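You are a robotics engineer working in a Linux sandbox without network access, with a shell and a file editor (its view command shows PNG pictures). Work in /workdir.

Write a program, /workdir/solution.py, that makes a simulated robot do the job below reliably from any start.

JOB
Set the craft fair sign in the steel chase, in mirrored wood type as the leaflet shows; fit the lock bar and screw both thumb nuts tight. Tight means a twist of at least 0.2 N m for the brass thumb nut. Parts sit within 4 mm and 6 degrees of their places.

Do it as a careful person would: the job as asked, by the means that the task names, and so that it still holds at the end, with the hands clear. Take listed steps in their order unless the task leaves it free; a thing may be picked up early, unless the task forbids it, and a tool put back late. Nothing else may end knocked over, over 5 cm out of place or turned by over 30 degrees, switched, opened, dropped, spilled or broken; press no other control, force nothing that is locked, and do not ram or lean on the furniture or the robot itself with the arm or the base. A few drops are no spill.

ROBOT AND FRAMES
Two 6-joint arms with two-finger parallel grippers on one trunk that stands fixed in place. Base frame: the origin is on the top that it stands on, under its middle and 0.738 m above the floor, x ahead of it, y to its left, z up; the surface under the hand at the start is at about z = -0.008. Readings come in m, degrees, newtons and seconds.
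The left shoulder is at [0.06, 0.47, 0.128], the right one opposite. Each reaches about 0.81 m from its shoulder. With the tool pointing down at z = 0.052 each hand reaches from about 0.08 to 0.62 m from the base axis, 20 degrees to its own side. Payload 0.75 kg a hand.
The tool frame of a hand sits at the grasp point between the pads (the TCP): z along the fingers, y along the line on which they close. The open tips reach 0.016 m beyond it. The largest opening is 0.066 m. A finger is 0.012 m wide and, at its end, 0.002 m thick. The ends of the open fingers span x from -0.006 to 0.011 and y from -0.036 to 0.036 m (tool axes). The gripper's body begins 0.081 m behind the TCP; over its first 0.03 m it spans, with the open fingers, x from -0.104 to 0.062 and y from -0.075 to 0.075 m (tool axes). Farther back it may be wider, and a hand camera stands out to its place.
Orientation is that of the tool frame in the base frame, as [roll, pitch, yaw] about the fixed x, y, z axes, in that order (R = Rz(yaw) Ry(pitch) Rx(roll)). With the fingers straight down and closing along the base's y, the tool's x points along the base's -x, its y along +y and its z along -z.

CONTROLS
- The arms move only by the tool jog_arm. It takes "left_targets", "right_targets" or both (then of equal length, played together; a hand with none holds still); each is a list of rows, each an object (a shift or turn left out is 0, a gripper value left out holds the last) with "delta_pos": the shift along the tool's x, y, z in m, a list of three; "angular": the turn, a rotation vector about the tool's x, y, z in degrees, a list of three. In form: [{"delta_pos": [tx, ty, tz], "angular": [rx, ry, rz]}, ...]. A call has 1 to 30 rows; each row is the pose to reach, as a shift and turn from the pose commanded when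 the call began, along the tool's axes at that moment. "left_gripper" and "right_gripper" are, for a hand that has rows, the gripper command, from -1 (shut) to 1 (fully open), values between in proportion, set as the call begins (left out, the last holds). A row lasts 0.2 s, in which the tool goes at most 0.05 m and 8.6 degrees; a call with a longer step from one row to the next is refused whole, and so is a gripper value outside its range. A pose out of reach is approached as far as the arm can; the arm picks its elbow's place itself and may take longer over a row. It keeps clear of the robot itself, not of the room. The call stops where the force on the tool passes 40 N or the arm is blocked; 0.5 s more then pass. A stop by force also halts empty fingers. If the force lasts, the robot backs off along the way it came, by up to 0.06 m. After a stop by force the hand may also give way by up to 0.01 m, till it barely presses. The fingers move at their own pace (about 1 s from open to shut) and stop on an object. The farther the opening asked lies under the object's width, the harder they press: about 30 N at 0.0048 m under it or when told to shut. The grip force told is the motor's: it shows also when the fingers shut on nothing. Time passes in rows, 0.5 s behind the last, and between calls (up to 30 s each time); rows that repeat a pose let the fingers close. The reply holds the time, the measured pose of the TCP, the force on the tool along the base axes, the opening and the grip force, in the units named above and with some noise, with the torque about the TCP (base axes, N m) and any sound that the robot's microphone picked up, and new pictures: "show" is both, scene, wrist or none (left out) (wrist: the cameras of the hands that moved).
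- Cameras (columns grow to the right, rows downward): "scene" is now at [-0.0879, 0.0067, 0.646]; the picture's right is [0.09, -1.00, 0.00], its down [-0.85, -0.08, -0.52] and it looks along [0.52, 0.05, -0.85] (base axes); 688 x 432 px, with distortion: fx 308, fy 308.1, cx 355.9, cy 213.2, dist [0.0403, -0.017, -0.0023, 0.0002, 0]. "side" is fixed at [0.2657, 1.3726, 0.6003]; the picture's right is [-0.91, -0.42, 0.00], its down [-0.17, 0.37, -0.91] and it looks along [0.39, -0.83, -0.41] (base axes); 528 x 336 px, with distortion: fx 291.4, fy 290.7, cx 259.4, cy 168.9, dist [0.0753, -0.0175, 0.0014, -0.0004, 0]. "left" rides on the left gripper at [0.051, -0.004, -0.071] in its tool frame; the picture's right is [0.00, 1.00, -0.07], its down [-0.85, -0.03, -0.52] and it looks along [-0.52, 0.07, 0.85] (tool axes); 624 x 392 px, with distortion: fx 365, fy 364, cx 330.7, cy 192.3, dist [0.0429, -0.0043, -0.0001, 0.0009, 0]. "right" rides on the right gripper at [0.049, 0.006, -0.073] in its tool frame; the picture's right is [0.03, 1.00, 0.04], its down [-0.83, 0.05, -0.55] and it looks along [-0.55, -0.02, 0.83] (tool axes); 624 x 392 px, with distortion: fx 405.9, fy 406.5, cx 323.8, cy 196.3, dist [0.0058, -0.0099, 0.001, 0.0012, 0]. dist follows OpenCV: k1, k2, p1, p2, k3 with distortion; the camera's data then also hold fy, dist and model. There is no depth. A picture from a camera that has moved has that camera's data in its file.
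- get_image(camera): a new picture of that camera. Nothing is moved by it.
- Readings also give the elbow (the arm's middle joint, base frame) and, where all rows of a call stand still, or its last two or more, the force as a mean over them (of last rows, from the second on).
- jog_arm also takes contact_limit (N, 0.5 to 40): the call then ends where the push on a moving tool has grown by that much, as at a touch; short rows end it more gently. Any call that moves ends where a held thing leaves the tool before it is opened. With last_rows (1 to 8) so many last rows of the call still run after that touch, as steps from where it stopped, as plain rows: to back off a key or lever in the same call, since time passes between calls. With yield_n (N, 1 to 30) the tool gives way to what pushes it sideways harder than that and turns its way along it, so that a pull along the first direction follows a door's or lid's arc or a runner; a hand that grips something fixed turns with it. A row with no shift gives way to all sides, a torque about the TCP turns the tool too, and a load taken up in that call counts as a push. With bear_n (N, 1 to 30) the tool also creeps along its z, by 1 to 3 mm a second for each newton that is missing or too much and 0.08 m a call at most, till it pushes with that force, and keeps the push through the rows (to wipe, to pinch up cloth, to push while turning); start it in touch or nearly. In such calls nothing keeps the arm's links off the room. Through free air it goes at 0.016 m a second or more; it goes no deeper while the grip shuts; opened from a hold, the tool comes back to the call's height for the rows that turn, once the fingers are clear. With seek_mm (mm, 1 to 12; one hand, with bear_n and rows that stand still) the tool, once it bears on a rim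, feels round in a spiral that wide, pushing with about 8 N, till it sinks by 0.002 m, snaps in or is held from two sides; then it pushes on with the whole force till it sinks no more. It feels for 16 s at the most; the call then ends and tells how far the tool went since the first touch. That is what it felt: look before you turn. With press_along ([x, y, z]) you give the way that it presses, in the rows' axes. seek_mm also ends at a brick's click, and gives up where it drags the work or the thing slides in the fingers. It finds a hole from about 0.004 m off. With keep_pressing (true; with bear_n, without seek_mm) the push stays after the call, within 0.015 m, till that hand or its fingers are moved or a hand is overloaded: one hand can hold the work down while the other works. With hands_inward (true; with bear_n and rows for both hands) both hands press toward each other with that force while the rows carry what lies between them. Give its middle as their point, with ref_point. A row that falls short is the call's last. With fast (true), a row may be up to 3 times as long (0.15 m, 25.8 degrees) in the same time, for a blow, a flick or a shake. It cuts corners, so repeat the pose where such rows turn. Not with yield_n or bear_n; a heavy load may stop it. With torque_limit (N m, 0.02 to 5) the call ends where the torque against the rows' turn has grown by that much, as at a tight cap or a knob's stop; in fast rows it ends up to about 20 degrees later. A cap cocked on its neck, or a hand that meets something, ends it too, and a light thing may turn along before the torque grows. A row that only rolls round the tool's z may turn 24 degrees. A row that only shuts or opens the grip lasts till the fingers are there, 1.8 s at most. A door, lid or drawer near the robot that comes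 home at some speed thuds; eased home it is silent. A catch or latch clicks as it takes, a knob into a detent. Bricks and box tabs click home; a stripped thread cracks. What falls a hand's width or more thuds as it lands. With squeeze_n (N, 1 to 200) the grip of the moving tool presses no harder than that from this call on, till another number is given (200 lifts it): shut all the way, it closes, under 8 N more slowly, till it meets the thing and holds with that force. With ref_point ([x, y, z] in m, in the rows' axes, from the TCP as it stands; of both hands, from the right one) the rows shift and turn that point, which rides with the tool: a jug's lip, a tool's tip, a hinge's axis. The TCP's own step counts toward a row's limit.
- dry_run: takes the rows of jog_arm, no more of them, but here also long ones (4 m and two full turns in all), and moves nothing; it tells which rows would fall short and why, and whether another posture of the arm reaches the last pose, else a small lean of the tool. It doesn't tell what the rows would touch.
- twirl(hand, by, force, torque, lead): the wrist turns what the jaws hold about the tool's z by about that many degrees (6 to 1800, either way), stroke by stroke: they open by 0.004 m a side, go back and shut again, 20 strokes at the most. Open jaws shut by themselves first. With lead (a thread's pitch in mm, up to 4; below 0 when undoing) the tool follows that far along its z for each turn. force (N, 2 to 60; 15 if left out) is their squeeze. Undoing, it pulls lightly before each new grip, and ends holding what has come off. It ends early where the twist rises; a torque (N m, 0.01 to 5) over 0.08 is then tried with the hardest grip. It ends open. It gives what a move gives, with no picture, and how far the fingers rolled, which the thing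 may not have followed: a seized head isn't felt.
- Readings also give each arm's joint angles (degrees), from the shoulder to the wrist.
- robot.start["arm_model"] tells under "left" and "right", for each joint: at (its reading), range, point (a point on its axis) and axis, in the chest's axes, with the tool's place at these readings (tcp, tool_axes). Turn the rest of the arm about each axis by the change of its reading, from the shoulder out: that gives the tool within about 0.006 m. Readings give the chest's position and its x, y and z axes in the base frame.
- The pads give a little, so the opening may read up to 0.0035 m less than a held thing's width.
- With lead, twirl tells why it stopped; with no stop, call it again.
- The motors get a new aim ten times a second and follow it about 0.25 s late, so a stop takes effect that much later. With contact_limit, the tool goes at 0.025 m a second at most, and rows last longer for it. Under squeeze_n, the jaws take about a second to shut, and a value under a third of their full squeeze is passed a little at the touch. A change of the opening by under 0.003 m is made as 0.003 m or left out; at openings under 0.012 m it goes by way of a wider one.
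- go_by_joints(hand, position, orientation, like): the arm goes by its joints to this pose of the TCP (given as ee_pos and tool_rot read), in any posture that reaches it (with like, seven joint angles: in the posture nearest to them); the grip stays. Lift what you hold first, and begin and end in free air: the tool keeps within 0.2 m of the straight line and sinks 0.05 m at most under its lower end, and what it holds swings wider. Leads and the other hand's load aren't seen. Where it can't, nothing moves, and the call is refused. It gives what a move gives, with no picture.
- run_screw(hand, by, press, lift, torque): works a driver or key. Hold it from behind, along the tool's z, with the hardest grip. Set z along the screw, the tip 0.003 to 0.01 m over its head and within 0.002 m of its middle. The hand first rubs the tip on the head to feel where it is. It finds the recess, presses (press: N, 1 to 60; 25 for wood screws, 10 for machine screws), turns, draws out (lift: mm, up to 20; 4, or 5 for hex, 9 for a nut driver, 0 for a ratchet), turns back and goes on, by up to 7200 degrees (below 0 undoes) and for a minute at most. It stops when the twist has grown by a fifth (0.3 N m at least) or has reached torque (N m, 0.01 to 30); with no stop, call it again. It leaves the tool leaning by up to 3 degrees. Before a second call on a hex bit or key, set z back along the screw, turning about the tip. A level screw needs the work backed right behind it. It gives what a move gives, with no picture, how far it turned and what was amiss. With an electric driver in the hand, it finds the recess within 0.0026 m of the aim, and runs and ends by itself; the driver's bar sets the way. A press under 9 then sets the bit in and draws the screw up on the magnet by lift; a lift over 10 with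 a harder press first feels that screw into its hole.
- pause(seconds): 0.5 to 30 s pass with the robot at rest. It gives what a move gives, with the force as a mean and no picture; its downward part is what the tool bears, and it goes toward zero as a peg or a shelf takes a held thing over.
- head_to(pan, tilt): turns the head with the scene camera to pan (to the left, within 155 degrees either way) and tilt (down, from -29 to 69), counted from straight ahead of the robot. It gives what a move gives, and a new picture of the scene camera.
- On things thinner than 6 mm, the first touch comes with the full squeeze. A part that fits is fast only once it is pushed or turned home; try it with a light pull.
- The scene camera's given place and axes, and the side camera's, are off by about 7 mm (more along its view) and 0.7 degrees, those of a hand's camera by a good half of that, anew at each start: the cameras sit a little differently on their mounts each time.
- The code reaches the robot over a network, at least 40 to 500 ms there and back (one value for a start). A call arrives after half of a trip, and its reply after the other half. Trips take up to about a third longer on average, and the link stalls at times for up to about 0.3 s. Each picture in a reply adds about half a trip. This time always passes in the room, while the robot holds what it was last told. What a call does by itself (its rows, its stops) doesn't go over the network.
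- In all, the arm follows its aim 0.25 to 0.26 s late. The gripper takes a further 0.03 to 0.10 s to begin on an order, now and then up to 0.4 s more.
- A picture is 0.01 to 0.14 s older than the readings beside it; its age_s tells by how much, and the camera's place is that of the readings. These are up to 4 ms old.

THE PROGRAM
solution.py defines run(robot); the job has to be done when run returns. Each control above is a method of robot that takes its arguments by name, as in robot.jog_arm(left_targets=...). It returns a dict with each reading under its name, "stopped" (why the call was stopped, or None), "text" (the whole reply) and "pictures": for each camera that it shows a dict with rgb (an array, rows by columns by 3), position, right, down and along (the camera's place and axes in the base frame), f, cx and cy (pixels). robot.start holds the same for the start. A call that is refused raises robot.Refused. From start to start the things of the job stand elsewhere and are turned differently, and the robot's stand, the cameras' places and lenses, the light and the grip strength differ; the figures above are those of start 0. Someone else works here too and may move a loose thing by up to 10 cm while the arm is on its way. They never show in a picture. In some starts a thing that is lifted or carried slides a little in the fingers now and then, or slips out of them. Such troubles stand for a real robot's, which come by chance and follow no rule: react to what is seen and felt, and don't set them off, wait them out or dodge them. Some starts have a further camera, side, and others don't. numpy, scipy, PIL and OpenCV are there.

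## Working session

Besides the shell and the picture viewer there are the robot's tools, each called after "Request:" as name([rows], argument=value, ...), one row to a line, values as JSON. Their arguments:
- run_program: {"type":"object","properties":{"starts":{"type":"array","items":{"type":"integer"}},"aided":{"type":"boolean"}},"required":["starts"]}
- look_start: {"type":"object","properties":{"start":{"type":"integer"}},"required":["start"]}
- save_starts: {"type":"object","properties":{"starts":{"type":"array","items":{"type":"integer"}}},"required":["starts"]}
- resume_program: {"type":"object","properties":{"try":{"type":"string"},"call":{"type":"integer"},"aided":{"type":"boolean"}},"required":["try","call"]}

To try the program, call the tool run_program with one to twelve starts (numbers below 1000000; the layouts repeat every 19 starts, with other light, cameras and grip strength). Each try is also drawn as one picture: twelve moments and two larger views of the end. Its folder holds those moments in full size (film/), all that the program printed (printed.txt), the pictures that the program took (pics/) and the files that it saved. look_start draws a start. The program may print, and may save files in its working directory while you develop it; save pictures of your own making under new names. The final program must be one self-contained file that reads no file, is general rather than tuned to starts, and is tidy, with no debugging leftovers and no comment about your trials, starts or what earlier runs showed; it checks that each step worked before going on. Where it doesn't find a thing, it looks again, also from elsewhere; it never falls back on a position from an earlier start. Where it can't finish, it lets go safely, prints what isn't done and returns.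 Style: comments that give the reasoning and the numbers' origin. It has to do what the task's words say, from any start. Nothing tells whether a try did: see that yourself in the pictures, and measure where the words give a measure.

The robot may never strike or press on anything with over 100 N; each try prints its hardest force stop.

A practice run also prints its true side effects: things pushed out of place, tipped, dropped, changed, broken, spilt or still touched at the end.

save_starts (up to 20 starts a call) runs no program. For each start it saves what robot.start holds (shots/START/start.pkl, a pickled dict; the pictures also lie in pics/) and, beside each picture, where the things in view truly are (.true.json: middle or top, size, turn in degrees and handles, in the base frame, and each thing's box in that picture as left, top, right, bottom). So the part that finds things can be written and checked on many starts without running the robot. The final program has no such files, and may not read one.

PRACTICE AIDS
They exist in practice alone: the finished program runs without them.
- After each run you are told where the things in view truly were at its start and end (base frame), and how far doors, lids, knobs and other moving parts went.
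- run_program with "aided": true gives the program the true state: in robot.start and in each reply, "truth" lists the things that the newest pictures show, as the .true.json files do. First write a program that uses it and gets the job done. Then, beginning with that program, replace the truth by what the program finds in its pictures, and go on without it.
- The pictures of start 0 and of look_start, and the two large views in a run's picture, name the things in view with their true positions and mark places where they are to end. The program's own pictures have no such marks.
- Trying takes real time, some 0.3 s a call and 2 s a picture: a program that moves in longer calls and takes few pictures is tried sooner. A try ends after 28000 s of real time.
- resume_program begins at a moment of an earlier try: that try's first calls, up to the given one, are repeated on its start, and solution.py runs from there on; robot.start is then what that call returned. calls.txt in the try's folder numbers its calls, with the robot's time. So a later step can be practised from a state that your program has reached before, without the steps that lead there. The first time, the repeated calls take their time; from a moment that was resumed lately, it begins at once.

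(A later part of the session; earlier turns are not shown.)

```bash
cd /workdir && cat src/75_type.py src/80_bar.py src/85_nuts.py src/90_run.py dev/x.py dev/rec.py
```

```text
# ------------------------------------------------------------------------------------------------
# Setting the type
# ------------------------------------------------------------------------------------------------

# A block is taken by its ends, with the fingertips this high up it: in the chase they are then
# 3.4 mm above the rail.
SETTING_GRIP = 13
# A hand stops up to 2 mm off its aim. So a block comes down this far from the rail and from its
# neighbour, and is then pushed as far beyond them; the arm gives by a mm for each newton.
PLAY = 3.5


def setting_move(bench, arms, block, index):
    """The best way to take a block straight to its place in the line, if there is one."""
    if block.lean > 8:
        return None
    moves = []
    for arm, flip, tilt, way in itertools.product(arms, (1, -1), (0, 10, -10, 20, -20), block.shape.ways):
        tool = tool_at(block.point((SETTING_GRIP + abs(tilt) / 20) * Z), flip * block.pose[:3, 1], tilt)
        moves.append(Move(arm, block, tool, block.scale * BLOCK_LENGTH, bench.place(index) @ turn(Z, way)))
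    if bench.block_in(index) is block:
        moves = [move for move in moves if apart(block.pose, move.target)[1] < 90]
    # With the camera over the free end of the line, the block shows better.
    moves.sort(key=lambda move: move.cost + (move.there()[:3, 0] @ bench.chase.pose[:3, 1] > 0))
    line = bench.line
    return next((move for move in moves if move.possible(bench, move.tool, line) and move.possible(bench, move.there(), line)), None)


def over_place(bench, move, *offset):
    """The tool's pose for the block at an offset in the chase's axes, the fingers clear of the rail."""
    tips = carry(move.there(), hand_points(round(move.width))[0])[:, 2].min()
    return move.there(bench.chase.pose[:3, :3] @ offset + max(0, bench.scale * RAIL_TOP + 1.5 - tips - offset[2]) * Z)


def lower_block(shop, move, index):
    """Lowers the held block into the chase; False if it comes down on something."""
    arm, bench = move.arm, shop.bench
    pose = functools.partial(over_place, bench, move)
    neighbour = bench.block_in(index - 1) if index else None
    along = -PLAY + (min(0, bench.off_place(neighbour, index - 1)[1]) if neighbour else 0)
    arm.glide(pose(-PLAY, along, BLOCK_TOP + 5))
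    shop.rig.settle({arm: pose(-PLAY, along, BLOCK_TOP + 5)}, 1.2, 3)
    if index == len(LINE) - 1:
        # The last gap has under 3 mm of play. Still above the end block, the block presses the
        # line together, and then slides down along its neighbour.
        height = RAIL_TOP - PLATE_TOP + 3.5
        arm.glide(pose(-PLAY, along, height), pose(-PLAY, PLAY, height), pace=2.5)
        along = 0.5
    arm.glide(pose(-PLAY, along, 2), pace=3)
    note('  low', move.error @ bench.chase.pose[:3, :3])  #DEV
    return move.holds and gap(pose(-PLAY, along, 2), arm.pose)[2] < 3.5


def push_home(shop, move, index):
    """Slides the held block against its neighbour, then against the rail, and sets it down."""
    pose = functools.partial(over_place, shop.bench, move)
    if index < len(LINE) - 1:
        move.arm.glide(pose(-1, PLAY, 1.5), pose(PLAY, 1, 1.5), pose(PLAY, 1, -0.5), pace=2.5)
    else:
        move.arm.glide(pose(PLAY, -1.3, 1.5), pose(PLAY, -1.3, -0.5), pace=2.5)
    note('  home', move.error @ shop.bench.chase.pose[:3, :3], shop.rig.reply[move.arm.name + '_ft_force'])  #DEV


def snug(bench, index):
    """Whether a place has its block, with no corner in the way of the bar, which has 1.3 mm to spare."""
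    block = bench.block_in(index)
    if not block:
        return False
    toward_rail, along, _, degrees = bench.off_place(block, index)
    return toward_rail - block.shape.width / 2 * degrees * DEGREE > -1 and along > -3.5 and degrees < 3


def move_block(shop, block, index):
    """Takes a block one step toward its place in the line."""
    bench = shop.bench

    if block.lean > 8:
        # From afar, how a block leans or lies can't be told for sure.
        views = shop.look_round(block)
        bench.strike(block)
        bench.note_blocks(views, shop.base)
        block = next((other for other in bench.of(block.shape) if norm(other.middle - block.middle) < 20), None)
        if not block:
            return

    def direct(on, part):
        return setting_move(on, shop.arms, part, index)

    move = approach(shop, block, lambda part: direct(bench, part) or staging_move(shop, part, bench.place(index)[:3, 3], direct))
    if move and not move.final:
        stage(shop, move)
    elif move and take(shop, move):
        if bench.block_in(index) is not block:
            if not bring(shop, move):
                return
            move.target[:3, 3] = bench.place(index)[:3, 3]
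            if not lower_block(shop, move, index):
                note('  BLOCKED')  #DEV
                move.arm.glide(above(move.there()))
                put_away(shop, move)
                return
        push_home(shop, move, index)
        release(shop, move)
        note('  off', index, bench.off_place(block, index))  #DEV


def set_line(shop):
    bench = shop.bench
    for _ in range(30):
        index = next((index for index in range(len(LINE)) if not snug(bench, index)), None)
        if index is None:
            return
        shape, place = BLOCKS[LINE[index]], bench.place(index)[:3, 3]
        if not shop.search(lambda views: len(bench.of(shape)) >= LINE.count(shape.sign), shop.last_spot):
            raise Stuck(f"the {shape.name} was not found")
        line = bench.line
        loose = [block for block in bench.of(shape) if block not in line]
        move_block(shop, line[index] or min(loose, key=lambda block: norm(block.middle - place)), index)
# ------------------------------------------------------------------------------------------------
# Fitting the lock bar
# ------------------------------------------------------------------------------------------------

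# Each hand takes the bar at one hole, so that its camera sees that hole and the chase round its
# stud. The fingertips are this high up the bar.
BAR_GRIP = 4
# Between the bar and the end blocks there is no room for a finger. So the bar is let go this high
# over the plate, with the studs right through it, and slides down the rest of the way.
BAR_DROP = RAIL_TOP - PLATE_TOP - BAR_GRIP + 2.5


def bar_seat(bench):
    return Part(BAR, bench.in_chase((STUD_X, 0, PLATE_TOP)), bench.scale)


def bar_end(bar, arm):
    """The bar with its origin at the hole on an arm's side, and y pointing out along it."""
    ends = (bar.pose @ turn(Z, way) @ shift(0, bar.scale * STUD_Y, 0) for way in (0, 180))
    return Part(BAR_END, max(ends, key=lambda end: arm.side * end[1, 3]), bar.scale)


def end_move(bench, arm, end):
    """The best way for a hand to take its end of the bar to its stud, if there is one."""
    tools = (tool_at(end.point((BAR_GRIP + abs(tilt) / 20) * Z), -end.pose[:3, 0], tilt) for tilt in (0, 10, -10, 20, -20))
    moves = [Move(arm, end, tool, end.scale * 2 * BAR_HALF[0], bar_end(bar_seat(bench), arm).pose) for tool in tools]
    return min((move for move in moves if move.possible(bench, move.tool, bench.of(BAR))
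                and move.possible(bench, move.there((BAR_DROP + 1) * Z), bench.of(BAR))), key=lambda move: move.cost, default=None)


def bar_moves(bench, arms, bar):
    """A move for each hand, if the bar lies flat and about along the chase, and both can get at it."""
    if bar.lean > 8 or abs(bar.pose[:3, 1] @ bench.chase.pose[:3, 1]) < np.cos(25 * DEGREE):
        return None
    moves = [end_move(bench, arm, bar_end(bar, arm)) for arm in arms]
    return moves if all(moves) else None


def thread_bar(shop, moves):
    """Carries the gripped bar over the studs and lowers it onto them; False if that fails."""
    rig, bench = shop.rig, shop.bench
    rise = bench.scale * (STUD_TOP - PLATE_TOP)
    rig.glide({move.arm: [above(move.tool)] for move in moves})
    if not all(move.holds for move in moves):
        return False
    rig.glide({move.arm: [move.there((rise + 14) * Z), move.there((rise + 4) * Z)] for move in moves})
    pending = moves
    for _ in range(6):
        for move in pending:
            view = check_grip(move)
            if view is None:
                return False
            bench.recheck_chase(view, move.part)
            move.target = bar_end(bar_seat(bench), move.arm).pose
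        rig.settle({move.arm: move.there((rise + 2.5) * Z) for move in pending}, 0.5)
        note('  over studs', *[m.error - rise * Z for m in moves])  #DEV
        rig.glide({move.arm: [move.there((rise - 7) * Z)] for move in pending}, 2)
        note('  on studs', *[m.error - rise * Z for m in moves])  #DEV
        pending = [move for move in moves if move.error[2] > rise - 3]
        if not pending:
            rig.glide({move.arm: [move.there(BAR_DROP * Z)] for move in moves}, 2)
            note('  down', *[m.error for m in moves])  #DEV
            return True
        rig.glide({move.arm: [move.there((rise + 3) * Z)] for move in pending}, 2)
    return False


def fit_bar(shop):
    bench = shop.bench
    bar = bench.of(BAR)[0]
    moves = bar_moves(bench, shop.arms, bar)
    for arm in shop.arms:
        shop.park(arm)
    for move in moves:
        shop.move(move.arm, above(move.tool), FULL_OPENING)
    for k, move in enumerate(moves):
        view = move.arm.look()
        end = seen_again(move.part, view)
        note('  end', end and six(gap(move.part.pose, end.pose)), end and end.support)  #DEV
        moves[k] = end_move(bench, move.arm, levelled(end, view))
    if take(shop, *moves):
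        bench.strike(bar)
        if not thread_bar(shop, moves):
            raise Stuck("bar")
        let_go(shop, *moves)
        for move in moves:
            view = move.arm.look()
            end = seen_again(replace(move.part, pose=move.target), view)
            note('  seated', end and six(gap(move.target, end.pose)), end and end.support)  #DEV
        bench.note(bar_seat(bench))
# ------------------------------------------------------------------------------------------------
# Screwing on the thumb nuts
# ------------------------------------------------------------------------------------------------

# The fingertips are this high up the nut, which is knurled from 4 mm up.
NUT_GRIP = 6


def nut_tool(pose, yaw):
    """The tool on a nut at a pose. The nut has to be on the tool's axis, about which it will turn."""
    return shift(*pose[:3, 3]) @ shift(0, 0, NUT_GRIP + TIP) @ turn(Z, yaw) @ TOOL_DOWN


def nut_move(bench, arms, nut, stud):
    """The best way to take a nut straight to a stud's top, if there is one."""
    if nut.lean > 8:
        return None
    moves = []
    for arm, yaw in itertools.product(arms, range(0, 360, 20)):
        # On the stud the camera is to be on the inner side, from where it sees the most of the grid.
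        inward = (bench.chase.pose[:3, 3] - stud[:3, 3])
        turned = np.arctan2(inward[1], inward[0]) / DEGREE - yaw
        target = frame(spin(Z * turned * DEGREE) @ aligned(nut.pose, nut.pose[:3, 2], Z)[:3, :3], stud[:3, 3])
        moves.append(Move(arm, nut, nut_tool(nut.pose, yaw), nut.scale * 2 * NUT_RADIUS, target))
    moves.sort(key=lambda move: move.cost)
    return next((move for move in moves if move.possible(bench, move.tool) and move.possible(bench, move.there())), None)
def run(robot):
    shop = Shop(robot)
    try:
        shop.survey()
        set_line(shop)
    except Stuck as trouble:
        print("Not done:", trouble)
    for arm in shop.arms:
        shop.park(arm)
def main(robot):
    shop=resumed(robot);bench=shop.bench;rig=shop.rig
    fit_bar(shop)
    stud=bench.in_chase((STUD_X,STUD_Y,STUD_TOP))
    nut=min(bench.of(NUT),key=lambda n:norm(n.middle-stud[:3,3]))
    move=approach(shop,nut,lambda p:nut_move(bench,shop.arms[:1],p,stud));arm=move.arm
    if take(shop,move) and bring(shop,move):
        arm.glide(move.there(4*Z),pace=4)
        v=check_grip(move);bench.recheck_chase(v,nut);move.target[:3,3]=bench.chase.point((STUD_X,STUD_Y,STUD_TOP))
        rig.settle({arm:move.there(2*Z)},.4)
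        note('over',move.error,angle(arm.pose[:3,2],-Z))
        arm.glide(move.there(-4*Z),pace=1.5);note('on',move.error,rig.reply['left_ft_force'])
        check_grip(move);note('on',move.error)
        for by in (360,720):
            r=rig.call('twirl',hand=arm.name,by=by,lead=1,force=15);arm.lose_command()
            note('twirled',move.error,arm.joints,arm.opening,r['left_ft_force'])
            r=rig.call('get_image',camera=arm.name);note([t for t in r.get('truth',[]) if 'nut' in t['name']],list(r))
run=recorded(main)
# ---- development only: records every call for offline replay
import pickle as _pickle, traceback as _traceback, time as _time
np.set_printoptions(precision=2,suppress=True,linewidth=200)
_SHOP=[];_init=Shop.__init__
def _i2(s,r): _init(s,r);_SHOP[:]=[s]
Shop.__init__=_i2
def snapshot(shop):
    return ([(getattr(p.shape,'sign',p.shape.name),p.pose.copy(),p.scale,p.support) for p in shop.bench.parts],
            [(a.locator.state.copy(),copy.copy(a.locator.covariance),a.locator.mount,a.locator.last_reading) for a in shop.arms],
            [(a.command,a.in_step,a in shop.parked) for a in shop.arms])
class Recorder:
    def __init__(s,robot):
        s.robot=robot;s.start=robot.start;s.Refused=robot.Refused;s.f=open('rec.pkl','wb');s.n=0;s.put('start',{},robot.start)
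    def put(s,name,kw,r):
        if isinstance(r,dict):
            r=dict(r);r['pictures']={k:{**p,'rgb':cv2.imencode('.png',p['rgb'])[1]} for k,p in (r.get('pictures') or {}).items() if k in('left','right')}
            r['snap']=snapshot(_SHOP[0]) if _SHOP else None
        _pickle.dump((name,kw,r),s.f);s.f.flush()
    def __getattr__(s,name):
        def f(**kw):
            s.n+=1
            if s.n>globals().get('CALL_LIMIT',1100): raise _Enough
            try: r=getattr(s.robot,name)(**kw)
            except s.robot.Refused as e: s.put(name,kw,str(e));note('REFUSED',name,str(e)[:200]);raise
            s.put(name,kw,r);s.t=r['time']
            extra=[l for l in r['text'].split('\n') if not l.startswith(('time','left_','right_','chest','head pan','left joints','right joints','picture','image','stops so far'))]
            if r['stopped'] or extra: note('  >',name,' / '.join(extra)[:600] or r['stopped'])
            return r
        return f
class _Enough(BaseException): pass
_REC=[];_LOG=[]
def note(*a):
    _LOG[0].write(f'{_REC[0].n} '+' '.join('%.2f'%x if isinstance(x,float) else str(x) for x in a)+'\n');_LOG[0].flush()
def six(d): return np.round(np.r_[d[:3],d[3:6]/DEGREE],2)
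def recorded(main):
    def run(robot):
        _REC[:]=[Recorder(robot)];_LOG[:]=[open('notes.txt','w')];t=_time.time()
        try: main(_REC[0])
        except _Enough: print('call limit')
        except Exception: note(_traceback.format_exc());raise
        finally:
            if _SHOP: _pickle.dump(snapshot(_SHOP[0]),open('last.pkl','wb'))
            note('end: sim',_REC[0].__dict__.get('t'),'real',_time.time()-t,'cpu',_time.process_time())
    return run
def restore(shop,snap,cmds=None):
    b=shop.bench
    for k,pose,sc,su in snap[0]:
        b.parts.append(Part({'chase':CHASE,'lock bar':BAR,'thumb nut':NUT,**BLOCKS}[k],pose.copy(),sc,su))
    for a,l in zip(shop.arms,snap[1]): a.locator.state,a.locator.covariance,a.locator.mount,a.locator.last_reading=copy.deepcopy(l)
    for a,(c,i,p) in zip(shop.arms,cmds or snap[2]):
        a.command,a.in_step=c,i
        if p: shop.parked.add(a)
run=recorded(run)
```

```bash
cd /workdir && cat src/50_parts.py
```

```text
# ------------------------------------------------------------------------------------------------
# The parts
# ------------------------------------------------------------------------------------------------

# The line as the leaflet shows it, from left to right with the rail at the top. Type reads
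# backward, so it prints CRAFT * FAIR. The leaflet's steps (FAIR, flower, CRAFT) run the same way.
LINE = "RIAF*TFARC"

# All sizes below are measured in close pictures. A set is larger or smaller by some percent as a
# whole; that scale is measured on the chase.
BLOCK_LENGTH, BLOCK_WOOD, BLOCK_TOP = 34, 19.5, 22
BLOCK_WIDTHS = {"R": 26.5, "I": 13.15, "A": 28.3, "F": 20.85, "*": 31.2, "T": 22.7, "C": 24.6}
# In the chase's frame x points to the rail and y to the start of the line.
CHASE_HALF = (39.65, 181.3)
PLATE_TOP, RAIL_TOP, RAIL_FACE, END_BLOCK_FACE, SLOT_END = 8.7, 18.3, 21.4, -10.9, 122.85
STUD_X, STUD_Y, STUD_TOP, STUD_RADIUS = -24.35, 162.5, 31.15, 3
BAR_HALF, BAR_TOP, BAR_HOLE = (10.42, 179.45), 11.3, 3.3
NUT_RADIUS, NUT_TOP, NUT_HOLE = 11.5, 15, 2.75


def arc(middle, radii, first, last):
    return [(middle + radii[0] * np.cos(a), radii[1] * np.sin(a)) for a in np.radians(np.linspace(first, last, 17))]


def petals():
    petal = ((-30, 8.4), (-19, 11.1), (-12, 12.7), (-5, 13.7), (5, 13.7), (12, 12.7), (19, 11.1))
    return [(-r * np.sin((a + k) * DEGREE), r * np.cos((a + k) * DEGREE)) for k in range(0, 360, 60) for a, r in petal]


# The raised, mirrored signs, y toward the letter's top: rims run anticlockwise, holes clockwise.
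GLYPHS = {
    "R": [[(11.2, 14.5), (-2, 14.5), (-5.2, 14), (-7.9, 12.3), (-9.7, 9.4), (-10.1, 5.2), (-9.5, 2.2), (-7.9, -0.3),
           (-4.8, -2.7), (-11.1, -14.5), (-5.6, -14.5), (0.1, -3.4), (6.3, -3.4), (6.3, -14.5), (11.2, -14.5)],
          [(-4, 9), (-1.4, 10), (6.3, 10), (6.3, 1.2), (-2, 1.2), (-4.4, 2.8), (-5.1, 6.1)]],
    "I": [[(3.65, 14.5), (-3.65, 14.5), (-3.65, -14.5), (3.65, -14.5)]],
    "A": [[(3, 14.5), (-3, 14.5), (-12.1, -14.5), (-7.1, -14.5), (-4.9, -7), (4.9, -7), (7.1, -14.5), (12.1, -14.5)],
          [(0, 9.7), (3.7, -2.5), (-3.7, -2.5)]],
    "F": [[(8.3, 14.5), (-8.3, 14.5), (-8.3, 10), (3.8, 10), (3.8, 0.8), (-7.9, 0.8), (-7.9, -3.7), (3.8, -3.7),
           (3.8, -14.5), (8.3, -14.5)]],
    "*": [petals()],
    "T": [[(9.3, 14.5), (-9.3, 14.5), (-9.3, 10), (-2.3, 10), (-2.3, -14.5), (2.3, -14.5), (2.3, 10), (9.3, 10)]],
    "C": [arc(-0.65, (11.1, 14.8), -152.6, 152.6) + arc(-0.65, (6.7, 10.3), 150, -150)],
}


def box_lines(low, high, eye):
    """The edges of a box that belong to a face turned to the eye."""
    bounds = np.array([low, high], float)
    facing = np.array([eye < bounds[0], eye > bounds[1]])
    lines = []
    for along, one, other in ((0, 1, 2), (1, 2, 0), (2, 0, 1)):
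        for i, j in itertools.product((0, 1), repeat=2):
            if facing[i, one] or facing[j, other]:
                line = bounds.copy()
                line[:, one], line[:, other] = bounds[i, one], bounds[j, other]
                lines.append(line)
    return lines


def join_outlines(plain, dark=()):
    """Points, tangents, and whether it is dark to their left, of both kinds of sampled outlines."""
    points, tangents = (np.vstack(column) for column in zip(*plain, *dark))
    return points, tangents, np.arange(len(points)) >= sum(len(piece[0]) for piece in plain)


class Block:
    """Like the other shapes, it has its origin in the middle of its underside.

    Grips are the lines along which the fingers may close, each with the width there. Let go at a
    lean of up to rights_itself degrees, a part falls flat: that is well short of its tipping point.
    """

    def __init__(self, sign):
        self.sign, self.width = sign, BLOCK_WIDTHS[sign]
        self.name = "flower" if sign == "*" else f"letter {sign}"
        self.ways = (0, 180) if sign in "I*" else (0,)
        self.high = np.array([self.width / 2, BLOCK_LENGTH / 2, BLOCK_WOOD])
        self.low = self.high * (-1, -1, 0)
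        self.boxes = [(self.low, self.high + (BLOCK_TOP - BLOCK_WOOD) * Z)]
        self.grips = (Y, BLOCK_LENGTH), (X, self.width)
        self.rights_itself = np.arctan2(self.width, BLOCK_TOP) / DEGREE - 10
        loops = [np.c_[loop, np.zeros(len(loop))] for loop in GLYPHS[sign]]
        self.rim, self.tangents = sample_lines([(loop[k - 1], loop[k]) for loop in loops for k in range(len(loop))], 1.2)
        self.print = np.zeros((400, 400), np.uint8)
        cv2.fillPoly(self.print, [(10 * loop[:, :2] + 200).round().astype(np.int32) for loop in loops], 1)

    def inked(self, points):
        cells = np.clip(10 * points[..., :2] + 200.5, 0, 399).astype(int)
        return self.print[cells[..., 1], cells[..., 0]]

    def outline(self, eye):
        # The sign's walls are dark too: where one faces the eye, the wood begins at its foot.
        wall = (np.cross(self.tangents, Z) * (eye - self.rim)).sum(axis=1) > 0
        sign = self.rim + np.outer(np.where(wall, BLOCK_WOOD, BLOCK_TOP), Z), self.tangents
        legible = unit(eye - BLOCK_TOP * Z)[2] > 0.35
        return join_outlines([sample_lines(box_lines(self.low, self.high, eye), 2.5)], [sign] * int(legible))


class Chase:
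    name = "chase"
    boxes = [np.array(box) for box in (
        ((-CHASE_HALF[0], -CHASE_HALF[1], 0), (*CHASE_HALF, PLATE_TOP)),
        ((RAIL_FACE, -CHASE_HALF[1], 0), (*CHASE_HALF, RAIL_TOP)),
        ((END_BLOCK_FACE, SLOT_END, 0), (*CHASE_HALF, RAIL_TOP)),
        ((END_BLOCK_FACE, -CHASE_HALF[1], 0), (CHASE_HALF[0], -SLOT_END, RAIL_TOP)),
        *(((STUD_X - STUD_RADIUS, y - STUD_RADIUS, 0), (STUD_X + STUD_RADIUS, y + STUD_RADIUS, STUD_TOP))
          for y in (STUD_Y, -STUD_Y)))]

    @staticmethod
    def outline(eye):
        x, y = CHASE_HALF
        top = [(x, 0), (x, y), (END_BLOCK_FACE, y), (END_BLOCK_FACE, SLOT_END), (RAIL_FACE, SLOT_END), (RAIL_FACE, 0)]
        plate = [(-x, 0), (-x, y), (END_BLOCK_FACE, y)]
        half = np.array([((*a, z), (*b, z)) for path, z in ((top, RAIL_TOP), (plate, PLATE_TOP))
                         for a, b in zip(path, path[1:])])
        return join_outlines([sample_lines([*half, *(half * (1, -1, 1))], 3)])


class Bar:
    """The bar, with its origin so far along it from its middle."""

    name = "lock bar"
    grips = (X, 2 * BAR_HALF[0]), (Z, BAR_TOP)
    rights_itself = 52

    def __init__(self, origin):
        self.low = np.array([-BAR_HALF[0], -BAR_HALF[1] - origin, 0])
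        self.high = np.array([BAR_HALF[0], BAR_HALF[1] - origin, BAR_TOP])
        self.boxes = [(self.low, self.high)]
        self.holes = STUD_Y - origin, -STUD_Y - origin

    def outline(self, eye):
        mouths = [np.array([0, y, BAR_TOP * (eye[2] > 0)]) for y in self.holes]
        holes = [sample_circle(mouth, BAR_HOLE, 24) for mouth in mouths if abs(unit(eye - mouth)[2]) > 0.4]
        return join_outlines([sample_lines(box_lines(self.low, self.high, eye), 3)], holes)


class Nut:
    name = "thumb nut"
    boxes = [np.array([(-NUT_RADIUS, -NUT_RADIUS, 0), (NUT_RADIUS, NUT_RADIUS, NUT_TOP)])]
    grips = [(turn(Z, yaw)[:3, 0], 2 * NUT_RADIUS) for yaw in range(0, 180, 30)]
    rights_itself = 22

    @staticmethod
    def outline(eye):
        return join_outlines([sample_circle(NUT_TOP * Z, NUT_RADIUS, 40)], [sample_circle(NUT_TOP * Z, NUT_HOLE, 20)])


BLOCKS = {sign: Block(sign) for sign in GLYPHS}
CHASE, BAR, BAR_END, NUT = Chase(), Bar(0), Bar(STUD_Y), Nut()


@dataclass(eq=False)
class Part:
    """A shape at a pose. Support is the share of its outline that the pictures bore out.

    Of an unread block only the wood has been seen, and on which side its sign is.
    """

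    shape: object
    pose: np.ndarray
    scale: float
    support: float = 0
    unread: bool = False

    def point(self, nominal):
        return carry(self.pose, self.scale * np.array(nominal))

    @property
    def middle(self):
        return self.point(np.mean(self.shape.boxes[0], axis=0))

    @property
    def face(self):
        """The middle of its top."""
        return self.point(self.shape.boxes[0][1] * Z)

    def body(self, spacing=1000):
        """Points that fill its main box; just the corners if no spacing is given."""
        return self.point(lattice(*self.shape.boxes[0], spacing))

    @property
    def lean(self):
        return angle(self.pose[:3, 2], Z)

    def legible(self, view):
        return isinstance(self.shape, Block) and not self.unread and unit(view.eye - self.face) @ self.pose[:3, 2] > 0.6

    def showing(self, views):
        return [view for view in views if view.shows(self.body(10)).mean() > 0.7 and unit(view.eye - self.middle)[2] > 0.3]

    def distance(self, points):
        local = carry(inverse(self.pose), points)
        return np.min([box_distance(local, self.scale * low, self.scale * high) for low, high in self.shape.boxes], axis=0)

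    def outline(self, view):
        """The part of its outline that lies in the free part of a picture."""
        points, tangents, rising = self.shape.outline(carry(inverse(self.pose), view.eye) / self.scale)
        shown = view.shows(self.point(points)) & ~(rising & self.unread)
        return self.point(points[shown]), tangents[shown] @ self.pose[:3, :3].T, rising[shown]


# How far a part may be from its first guess: along and about (degrees) its own axes, and in scale.
LYING = (10, 10, 0, 0, 0, 10, 0)
ON_SIDE = (0, 10, 10, 10, 0, 0, 0)
ON_END = (10, 0, 10, 0, 10, 0, 0)
UPRIGHT = (10, 10, 5, 0, 0, 10, 0)
STEADY = (4, 4, 4, 4, 4, 4, 0)
LOOSE = (10, 10, 10, 15, 15, 15, 0)
RESIZED = (10, 10, 0, 0, 0, 10, 0.05)


def fit(part, views, freedom=LYING, reaches=(3, 2, 1, 0.7)):
    """The part moved till its outline lies on the pictures' edges, sought within reaches (mm)."""
    guess, part = part, replace(part, support=0)
    axes = np.eye(7)
    axes[:6, :6] = np.kron(np.eye(2), part.pose[:3, :3])
    spread = np.maximum(freedom, 1e-5) * np.repeat([1, DEGREE, 1], (3, 3, 1))
    stiffness = axes / spread**2 @ axes.T
    for reach in reaches:
        rows = []
        for view in views:
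            points, tangents, rising = part.outline(view)
            if len(points) < 12:
                continue
            within = max(2, round(reach * view.focal[0] / np.median(norm(points - view.eye, axis=1))))
            pixels, normals, weights = view.edges(points, tangents, rising, within)
            errors, slopes = view.pulls(points, pixels, normals)
            levers = points - part.pose[:3, 3]
            slopes = np.c_[slopes, np.cross(levers, slopes), (levers * slopes).sum(axis=1)]
            rows.append(np.c_[weights, errors / within, slopes / within])
        if not rows:
            return replace(guess, support=0)
        rows = np.vstack(rows)
        weights, errors, slopes = rows[:, 0], rows[:, 1], rows[:, 2:]
        drift = np.r_[gap(guess.pose, part.pose), part.scale - guess.scale]
        step, _ = robust_step(errors, slopes, weights, 0.2, stiffness, drift)
        support = np.mean(weights * np.exp(-((errors - slopes @ step) / 0.5) ** 2))
        part = replace(part, pose=nudge(part.pose, step), scale=part.scale + step[6], support=support)
    return part


def best(parts):
    return max(parts, key=lambda part: part.support, default=None)


def distinct(parts, distance, merit=lambda part: part.support):
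    """The best of each group of parts that lie on one spot."""
    kept = []
    for part in sorted(parts, key=merit, reverse=True):
        if all(norm(part.middle - other.middle) > distance for other in kept):
            kept.append(part)
    return kept
```

```bash
cd /workdir && cat src/55_find.py
```

```text
# ------------------------------------------------------------------------------------------------
# Finding the parts
# ------------------------------------------------------------------------------------------------

# The bench as a map of 2 mm cells: the board and a margin as wide as a part may be moved.
CELL = 2
BENCH = np.stack(np.meshgrid(*(np.arange(-half - 130, half + 130, CELL) for half in BOARD), [0.0], indexing="ij"),
                 axis=-1)[:, :, 0]
ON_BOARD = (abs(BENCH[..., :2]) < BLUE_FACE).all(axis=2)


def from_above(view, image, height):
    """An image as a map of the bench at a height, and where it is seen at under 55 degrees."""
    cells = BENCH + height * Z
    pixels = view.project(cells)
    return pick(image, pixels), (pick(view.free, pixels) > 0) & (unit(view.eye - cells)[..., 2] > 0.57)


def colour_map(views, height, test):
    """The cells of which most views show a tint (green and blue over red) that passes the test."""
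    votes = np.zeros(BENCH.shape[:2])
    for view in views:
        tint, seen = from_above(view, view.tint, height)
        votes += seen * np.where(test(tint[..., 0], tint[..., 1]), 1, -0.9)
    return votes > 0


def patches(cells):
    """The connected patches of a map, each as its cells' places, the largest first."""
    count, labels = cv2.connectedComponents(cv2.morphologyEx(cells.astype(np.uint8), cv2.MORPH_OPEN, disc(3)))
    return sorted((BENCH[labels == label] for label in range(1, count)), key=len, reverse=True)


def long_pose(patch):
    """The middle of a long patch with y along it, to the left, and its length."""
    corners = cv2.boxPoints(cv2.minAreaRect(patch[:, :2].astype(np.float32)))
    along = max(corners[1] - corners[0], corners[2] - corners[1], key=norm)
    along = along * np.copysign(1, along[1])
    return shift(*corners.mean(axis=0), 0) @ turn(Z, np.arctan2(-along[0], along[1]) / DEGREE), norm(along)


def ground(point):
    return 0 if (abs(point[:2]) < BOARD).all() else TABLE


def find_chase(views):
    steel = colour_map(views, 13, lambda green, blue: (blue > -0.22) & (blue < BLUE) & (abs(green) < 0.15))
    found = []
    for patch in patches(cv2.morphologyEx((steel & ON_BOARD).astype(np.uint8), cv2.MORPH_OPEN, disc(11)))[:1]:
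        pose, length = long_pose(patch)
        scale = np.clip(length / (2 * CHASE_HALF[1]), 0.95, 1.07)
        for way in (0, 180):
            found.append(fit(Part(CHASE, pose @ turn(Z, way), scale), views, RESIZED, (10, 7, 4, 2, 1, 1)))
    return best(part for part in found if part.support > 0.4)


def find_bar(views, scale):
    """The bar, flat or on its edge. It is the reddest wood, but glare can pale a stretch of it."""
    on_edge = shift(-scale * BAR_TOP / 2, 0, scale * BAR_HALF[0]) @ turn(Y, 90)
    found = []
    for limit in (-0.42, -0.35, -0.28):
        red = colour_map(views, 7, lambda green, blue: (green < limit) & (blue < limit))
        for patch in patches(cv2.morphologyEx(red.astype(np.uint8), cv2.MORPH_CLOSE, np.ones((1, 21)))):
            pose, length = long_pose(patch)
            if not 250 < length < 450 or len(patch) * CELL**2 > 45 * length:
                continue
            # The first fit is to the redness alone, where shadows make no edges.
            tinted = [view.showing(400 * np.clip(view.tint[..., [0, 0, 0]] - limit, -0.1, 0.1)) for view in views]
            # One end of the patch or the other is an end of the bar.
            places = [pose @ shift(0, end * (length / 2 - scale * BAR_HALF[1]), ground(pose[:3, 3])) for end in (1, -1)]
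            for lie, freedom in ((np.eye(4), LYING), (on_edge, ON_SIDE)):
                rough = [fit(Part(BAR, place @ lie, scale), tinted, freedom, (9, 6, 4, 2)) for place in places]
                found += [fit(part, views, freedom, (2, 1, 1)) for part in rough]
        if found and best(found).support > 0.6:
            break
    return best(part for part in found if part.support > 0.3)


def find_nuts(views, scale):
    """Brass has less blue to its green than any wood; how much less depends on the camera."""
    found = []
    for view in views:
        tint, seen = from_above(view, view.tint, NUT_TOP)
        spots = []
        for limit in (-1.2, -0.9, -0.7, -0.45):
            for patch in patches(seen & (tint[..., 1] - tint[..., 0] < limit) & (tint[..., 0] > -0.36)):
                spot = patch.mean(axis=0)
                if 250 < len(patch) * CELL**2 < 900 and norm(patch - spot, axis=1).max() < 22:
                    spots += [spot] * all(norm(spot - other) > 3 for other in spots)
        for spot in spots:
            # Its side shows too and draws the patch toward the camera, by half its height.
            spot = spot + (spot - view.eye) * (1, 1, 0) * NUT_TOP / 3 / view.eye[2]
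            found.append(fit(Part(NUT, shift(*spot[:2], ground(spot)), scale), [view]))
    return distinct([part for part in found if part.support > 0.6], 15)


class GlyphBank:
    """Small pictures of each sign at each turn and slant, as seen along the line of sight."""

    SIZE, STEP, SLIDE = 30, 1.5, 6

    def __init__(self):
        slants = [(0, 0), *((30, a) for a in range(0, 180, 45)), *((48, a) for a in range(0, 180, 30))]
        fine = self._plane(3 * self.SIZE, self.STEP / 3)
        self.entries, faces, prints = [], [], []
        for shape, (slant, way) in itertools.product(BLOCKS.values(), slants):
            for yaw in range(0, 360 // len(shape.ways), 15):
                axes = (turn(Z, way) @ turn(X, slant) @ turn(Z, yaw - way))[:3, :3]
                points = fine @ np.linalg.inv(axes[:2, :2]).T
                self.entries.append((shape, axes))
                faces.append(self._shrunk((abs(points) < shape.high[:2]).all(axis=2)) > 0.7)
                prints.append(-self._shrunk(shape.inked(points)))
        self.faces = np.array(faces, np.float32)
        self.areas = self.faces.sum(axis=1)
        prints = self.faces * (prints - ((self.faces * prints).sum(axis=1) / self.areas)[:, None])
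        self.prints = unit(prints).astype(np.float32)

    @staticmethod
    def _plane(count, step):
        return np.stack(np.meshgrid(*2 * [step * (np.arange(count) - (count - 1) / 2)]), axis=-1)

    @staticmethod
    def _shrunk(image):
        return cv2.GaussianBlur(image.astype(np.float32), (0, 0), 1.6)[1::3, 1::3].ravel()

    def guesses(self, view, spot, scale):
        """The blocks whose sign best correlates with the picture round a spot."""
        toward = unit(view.eye - spot)
        right = unit(np.cross(toward, view.camera[:3, 1]))
        sight = np.c_[right, np.cross(toward, right), toward]
        plane = spot + self._plane(3 * (self.SIZE + 2 * self.SLIDE), scale * self.STEP / 3) @ sight[:, :2].T
        # In green the red flower is as dark as the ink.
        patch = cv2.blur(pick(view.rgb, view.project(plane))[..., 1], (3, 3))[1::3, 1::3]
        windows = np.lib.stride_tricks.sliding_window_view(patch - patch.mean(), (self.SIZE, self.SIZE))
        windows = windows.reshape(-1, self.SIZE**2)
        spread = windows**2 @ self.faces.T - (windows @ self.faces.T) ** 2 / self.areas
        match = windows @ self.prints.T / np.sqrt(np.maximum(spread, 0) + 25 * self.areas)
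        slides = self._plane(2 * self.SLIDE + 1, scale * self.STEP).reshape(-1, 2) @ sight[:, :2].T
        peaks = match.max(axis=0)
        tried = []
        for index in np.argsort(-peaks)[:40]:
            shape, axes = self.entries[index]
            if peaks[index] < max(0.6, peaks.max() - 0.12) or shape in tried:
                continue
            tried.append(shape)
            face = spot + slides[match[:, index].argmax()]
            # Most blocks lie level; if not, a slant toward the camera and one away from it look alike.
            up, mirror = unit(np.cross(Z, np.cross(sight @ axes[:, 1], toward))), np.diag([1, 1, -1])
            level = frame(np.c_[np.cross(up, Z), up, Z], view.hit(view.project(face), ground(face) + scale * 21))
            for pose, freedom in ((level, UPRIGHT), (frame(sight @ axes, face), LOOSE),
                                  (frame(sight @ mirror @ axes @ mirror, face), LOOSE)):
                # The flower repeats every 60 degrees, but its block does not.
                for yaw in (0, 60, 120) if shape.sign == "*" else (0,):
                    guess = Part(shape, pose @ shift(0, 0, -scale * 21) @ turn(Z, yaw), scale)
                    yield fit(guess, [view], freedom, (5, 3, 2))


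@functools.cache
def glyph_bank():
    return GlyphBank()


def likeness(block, view):
    """The correlation of the picture with the ink and the wood that the block would show."""
    shape = block.shape
    eye = carry(inverse(block.pose), view.eye) / block.scale - BLOCK_TOP * Z
    if unit(eye)[2] < 0.35:
        return 0
    face = lattice(shape.high * (-1, -1, 1) + (1, 1, 0), shape.high - (1, 1, 0), 1.2)
    wall = eye / eye[2] * (BLOCK_TOP - BLOCK_WOOD)
    ink = np.mean([np.max([shape.inked(face + near + k * wall) for k in (0, 0.5, 1)], axis=0)
                   for near in 0.6 * np.array([X, Y, -X, -Y])], axis=0)
    shown = view.shows(block.point(face))
    if shown.mean() < 0.7:
        return 0
    red, green, blue = view.at(view.rgb, block.point(face[shown])).T
    wood = ink[shown] < 0.5
    # The wood is warm in colour and some three times as bright as the ink.
    if wood.all() or not wood.any() or blue[wood].mean() > 0.85 * red[wood].mean():
        return 0
    if green[wood].mean() < 1.35 * green[~wood].mean():
        return 0
    # Shade on the wood and gloss on the ink are cut off.
    green = np.log(np.clip(green, np.median(green[~wood]), np.median(green[wood])) + 5)
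    return -np.cov(ink[shown], green)[0, 1] / np.sqrt(ink[shown].var() * (green.var() + 0.002))


def levelled(part, view):
    """The part refitted as lying flat, if it nearly does so on the table, the board or the chase."""
    height = min(TABLE, 0, part.scale * PLATE_TOP, key=lambda z: abs(z - part.pose[2, 3]))
    if part.lean > 12 or abs(height - part.pose[2, 3]) > 6:
        return part
    pose, rise = aligned(part.pose, part.pose[:3, 2], Z), norm(part.face - part.pose[:3, 3])
    pose[:3, 3] = view.hit(view.project(part.face), height + rise) - rise * Z
    flat = fit(replace(part, pose=pose), [view], LYING, (2, 1, 0.7))
    return flat if flat.support > part.support - 0.06 else part


def block_at(view, spot, scale):
    """The block whose sign the picture shows round a spot, if any."""
    found = [fit(guess, [view], LOOSE, (2, 1, 0.7)) for guess in glyph_bank().guesses(view, spot, scale)]
    scores = [likeness(block, view) for block in found]
    # Any dark strip looks somewhat like an I, so that letter has to match better.
    ranks = {block: score + block.support - block.lean / 1000 for block, score in zip(found, scores)
             if min(score - 0.84, block.support - 0.58) > 0.08 * (block.shape.sign == "I")}
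    return max(ranks, key=ranks.get, default=None)


def seen_again(part, view):
    """The part measured anew in a close picture; None if it isn't within about a centimetre."""
    legible, found = part.legible(view), []
    for offset in (0 * X, *np.vstack([4 * np.eye(3), -4 * np.eye(3), 8 * np.eye(3), -8 * np.eye(3)])):
        guess = replace(part, pose=part.pose @ shift(*offset))
        guess = fit(fit(guess, [view], STEADY, (4, 3)), [view], LOOSE if legible else STEADY, (2, 1.5, 1, 0.7))
        if guess.support > 0.6 and (not legible or likeness(guess, view) > 0.7):
            found.append(guess)
            if guess.support > 0.78:
                break
    return best(found)


def blocks_in(view, scale):
    """The blocks whose sign a picture shows.

    They are sought where there is much ink: strokes up to 12 mm wide that lack the warm colour of
    what is on both sides of them, or a spot that is redder than all round it.
    """
    warmth = np.maximum(cv2.blur(view.rgb[..., 0] - view.rgb[..., 2], (2, 2)), 0)
    around = cv2.morphologyEx(warmth, cv2.MORPH_CLOSE, disc(2 * round(6 * view.focal[0] / view.eye[2]) + 3))
    strokes = (around > 15) & (warmth < 0.35 * around) & (view.tint[..., 1] < BLUE + 0.1)
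    layers, seen = from_above(view, np.dstack([strokes, view.tint]), 16)
    red = (cv2.morphologyEx(layers[..., 1], cv2.MORPH_BLACKHAT, disc(17)) > 0.3) & (layers[..., 1] < -0.5)
    ink = cv2.GaussianBlur((layers[..., 0] + 0.5 * red) * seen, (0, 0), 4.5)
    peaks = (ink == cv2.dilate(ink, disc(11))) & (ink > 0.055)
    found = [block_at(view, spot + 16 * Z, scale) for spot in BENCH[peaks & seen]]
    return [levelled(block, view) for block in distinct(filter(None, found), 10)]


def readings(block, views):
    """The block's likeness in each view that has its whole sign in plain sight."""
    return [likeness(block, view) for view in views
            if block.legible(view) and view.shows(block.point(block.shape.rim + BLOCK_WOOD * Z)).mean() > 0.9]


def find_blocks(views, scale):
    """The blocks that one picture shows and the others bear out."""
    merits = {}
    for block in itertools.chain(*(blocks_in(view, scale) for view in views)):
        showing = block.showing(views)
        block = fit(block, showing, LOOSE if block.lean > 1 else LYING)
        merit = sum(score - 0.35 for score in readings(block, showing))
        if merit > 0.45 and block.support > 0.5 and -4 < block.body()[:, 2].min() - TABLE < 50:
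            merits[block] = merit + 0.2 * (block.lean < 1)
    return distinct(merits, 14, merits.get)


def oblongs(views, size):
    """The level poses at which the bench best shows the rim of a box's top, with how well it does."""
    ground_map = np.where((abs(BENCH[..., :2]) < BOARD).all(axis=2, keepdims=True), 0, TABLE)
    slopes, count = 0, 0.5
    for view in views:
        # In the mean of the views only those edges stay sharp that are truly at this height.
        light, seen = from_above(view, np.log(cv2.GaussianBlur(view.rgb, (0, 0), 1.2) + 10), ground_map + size[2])
        seen = cv2.erode(seen.astype(np.uint8), disc(3))[..., None]
        slopes, count = slopes + seen * np.array(np.gradient(light, axis=(0, 1))), count + seen
    slopes = (slopes / count).astype(np.float32)
    yaws, scores = range(0, 180, 12), []
    for yaw in yaws:
        axes, sides = turn(Z, yaw)[:2, :2], []
        cells = lattice((-24, -24), (24, 24), CELL).reshape(25, 25, 2) @ axes
        for across, along in ((0, 1), (1, 0)):
            step, drift = (norm(np.tensordot(axes[:, k], slopes, 1), axis=2) for k in (across, along))
            edge = np.clip((step - drift) / 0.1, 0, 1).astype(np.float32)
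            for side in (0.5, -0.5):
                line = np.maximum(CELL - abs(cells[..., across] - side * size[across]), 0)
                line *= abs(cells[..., along]) < size[along] / 2 - CELL
                sides.append(cv2.filter2D(edge, -1, line / line.sum()))
        scores.append(np.prod(np.add(sides, 0.15), axis=0))
    score = np.max(scores, axis=0)
    peaks = (score == cv2.dilate(score, disc(9))) & (score > 0.08)
    return [(value, shift(*spot[:2], ground(spot)) @ turn(Z, yaws[index]))
            for value, spot, index in zip(score[peaks], BENCH[peaks], np.argmax(scores, axis=0)[peaks])]


def inkiness(block, views):
    """Over 0 if the views show ink where the block has its sign, under 0 if they show bare wood."""
    face = block.point(lattice(block.shape.high * (-0.7, -0.7, 1.05), block.shape.high * (0.7, 0.7, 1.05), 2))
    votes = []
    for view in views:
        wood = view.at(view.rgb, block.middle * (1, 1, 0) + block.body()[:, 2].max() * Z)[0]
        colours = view.at(view.rgb, face) + 4
        # Shade darkens the wood but keeps it warm; black ink is grey, and red ink has little green.
        ink = (colours[:, 1] < 0.4 * wood[1]) & ((colours[:, 2] > 0.7 * colours[:, 0]) | (colours[:, 1] < 0.4 * colours[:, 0]))
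        votes.append(max(0, unit(view.eye - block.face) @ block.pose[:3, 2]) * (ink.mean() - 0.2))
    return sum(votes)


def find_unread(views, shape, scale, vacant):
    """A block that lies on a side, an end or its face, on one of the spots that vacant allows."""
    found = []
    for lie, freedom in ((turn(Y, 90), ON_SIDE), (turn(X, 90), ON_END), (turn(X, 180), LYING)):
        size = scale * abs(lie[:3, :3]) @ (shape.high - shape.low)
        size[2] = scale * abs(lie[2, :3]) @ (shape.width, BLOCK_LENGTH, BLOCK_TOP)
        poses = [pose for _, pose in sorted(oblongs(views, size), key=lambda peak: -peak[0]) if vacant(pose[:3, 3])]
        for pose in poses[:4]:
            wood_middle = pose @ shift(0, 0, size[2] - scale * abs(lie[2, :3]) @ (shape.high - shape.low) / 2)
            for way in (0, 180):
                block = Part(shape, wood_middle @ turn(Z, way) @ lie @ shift(0, 0, -scale * BLOCK_WOOD / 2), scale, unread=True)
                showing = block.showing(views)
                if len(showing) > 1:
                    block = fit(block, showing, freedom)
                    if block.support > 0.45: note('  unread', block.middle.round(), block.pose[:3, 2], block.support, inkiness(block, showing), len(showing))  #DEV
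                    found += [(block.support + 0.05 * np.tanh(3 * inkiness(block, showing)), block)] * int(block.support > 0.55)
    return max(found, key=lambda entry: entry[0], default=(0, None))[1]
```

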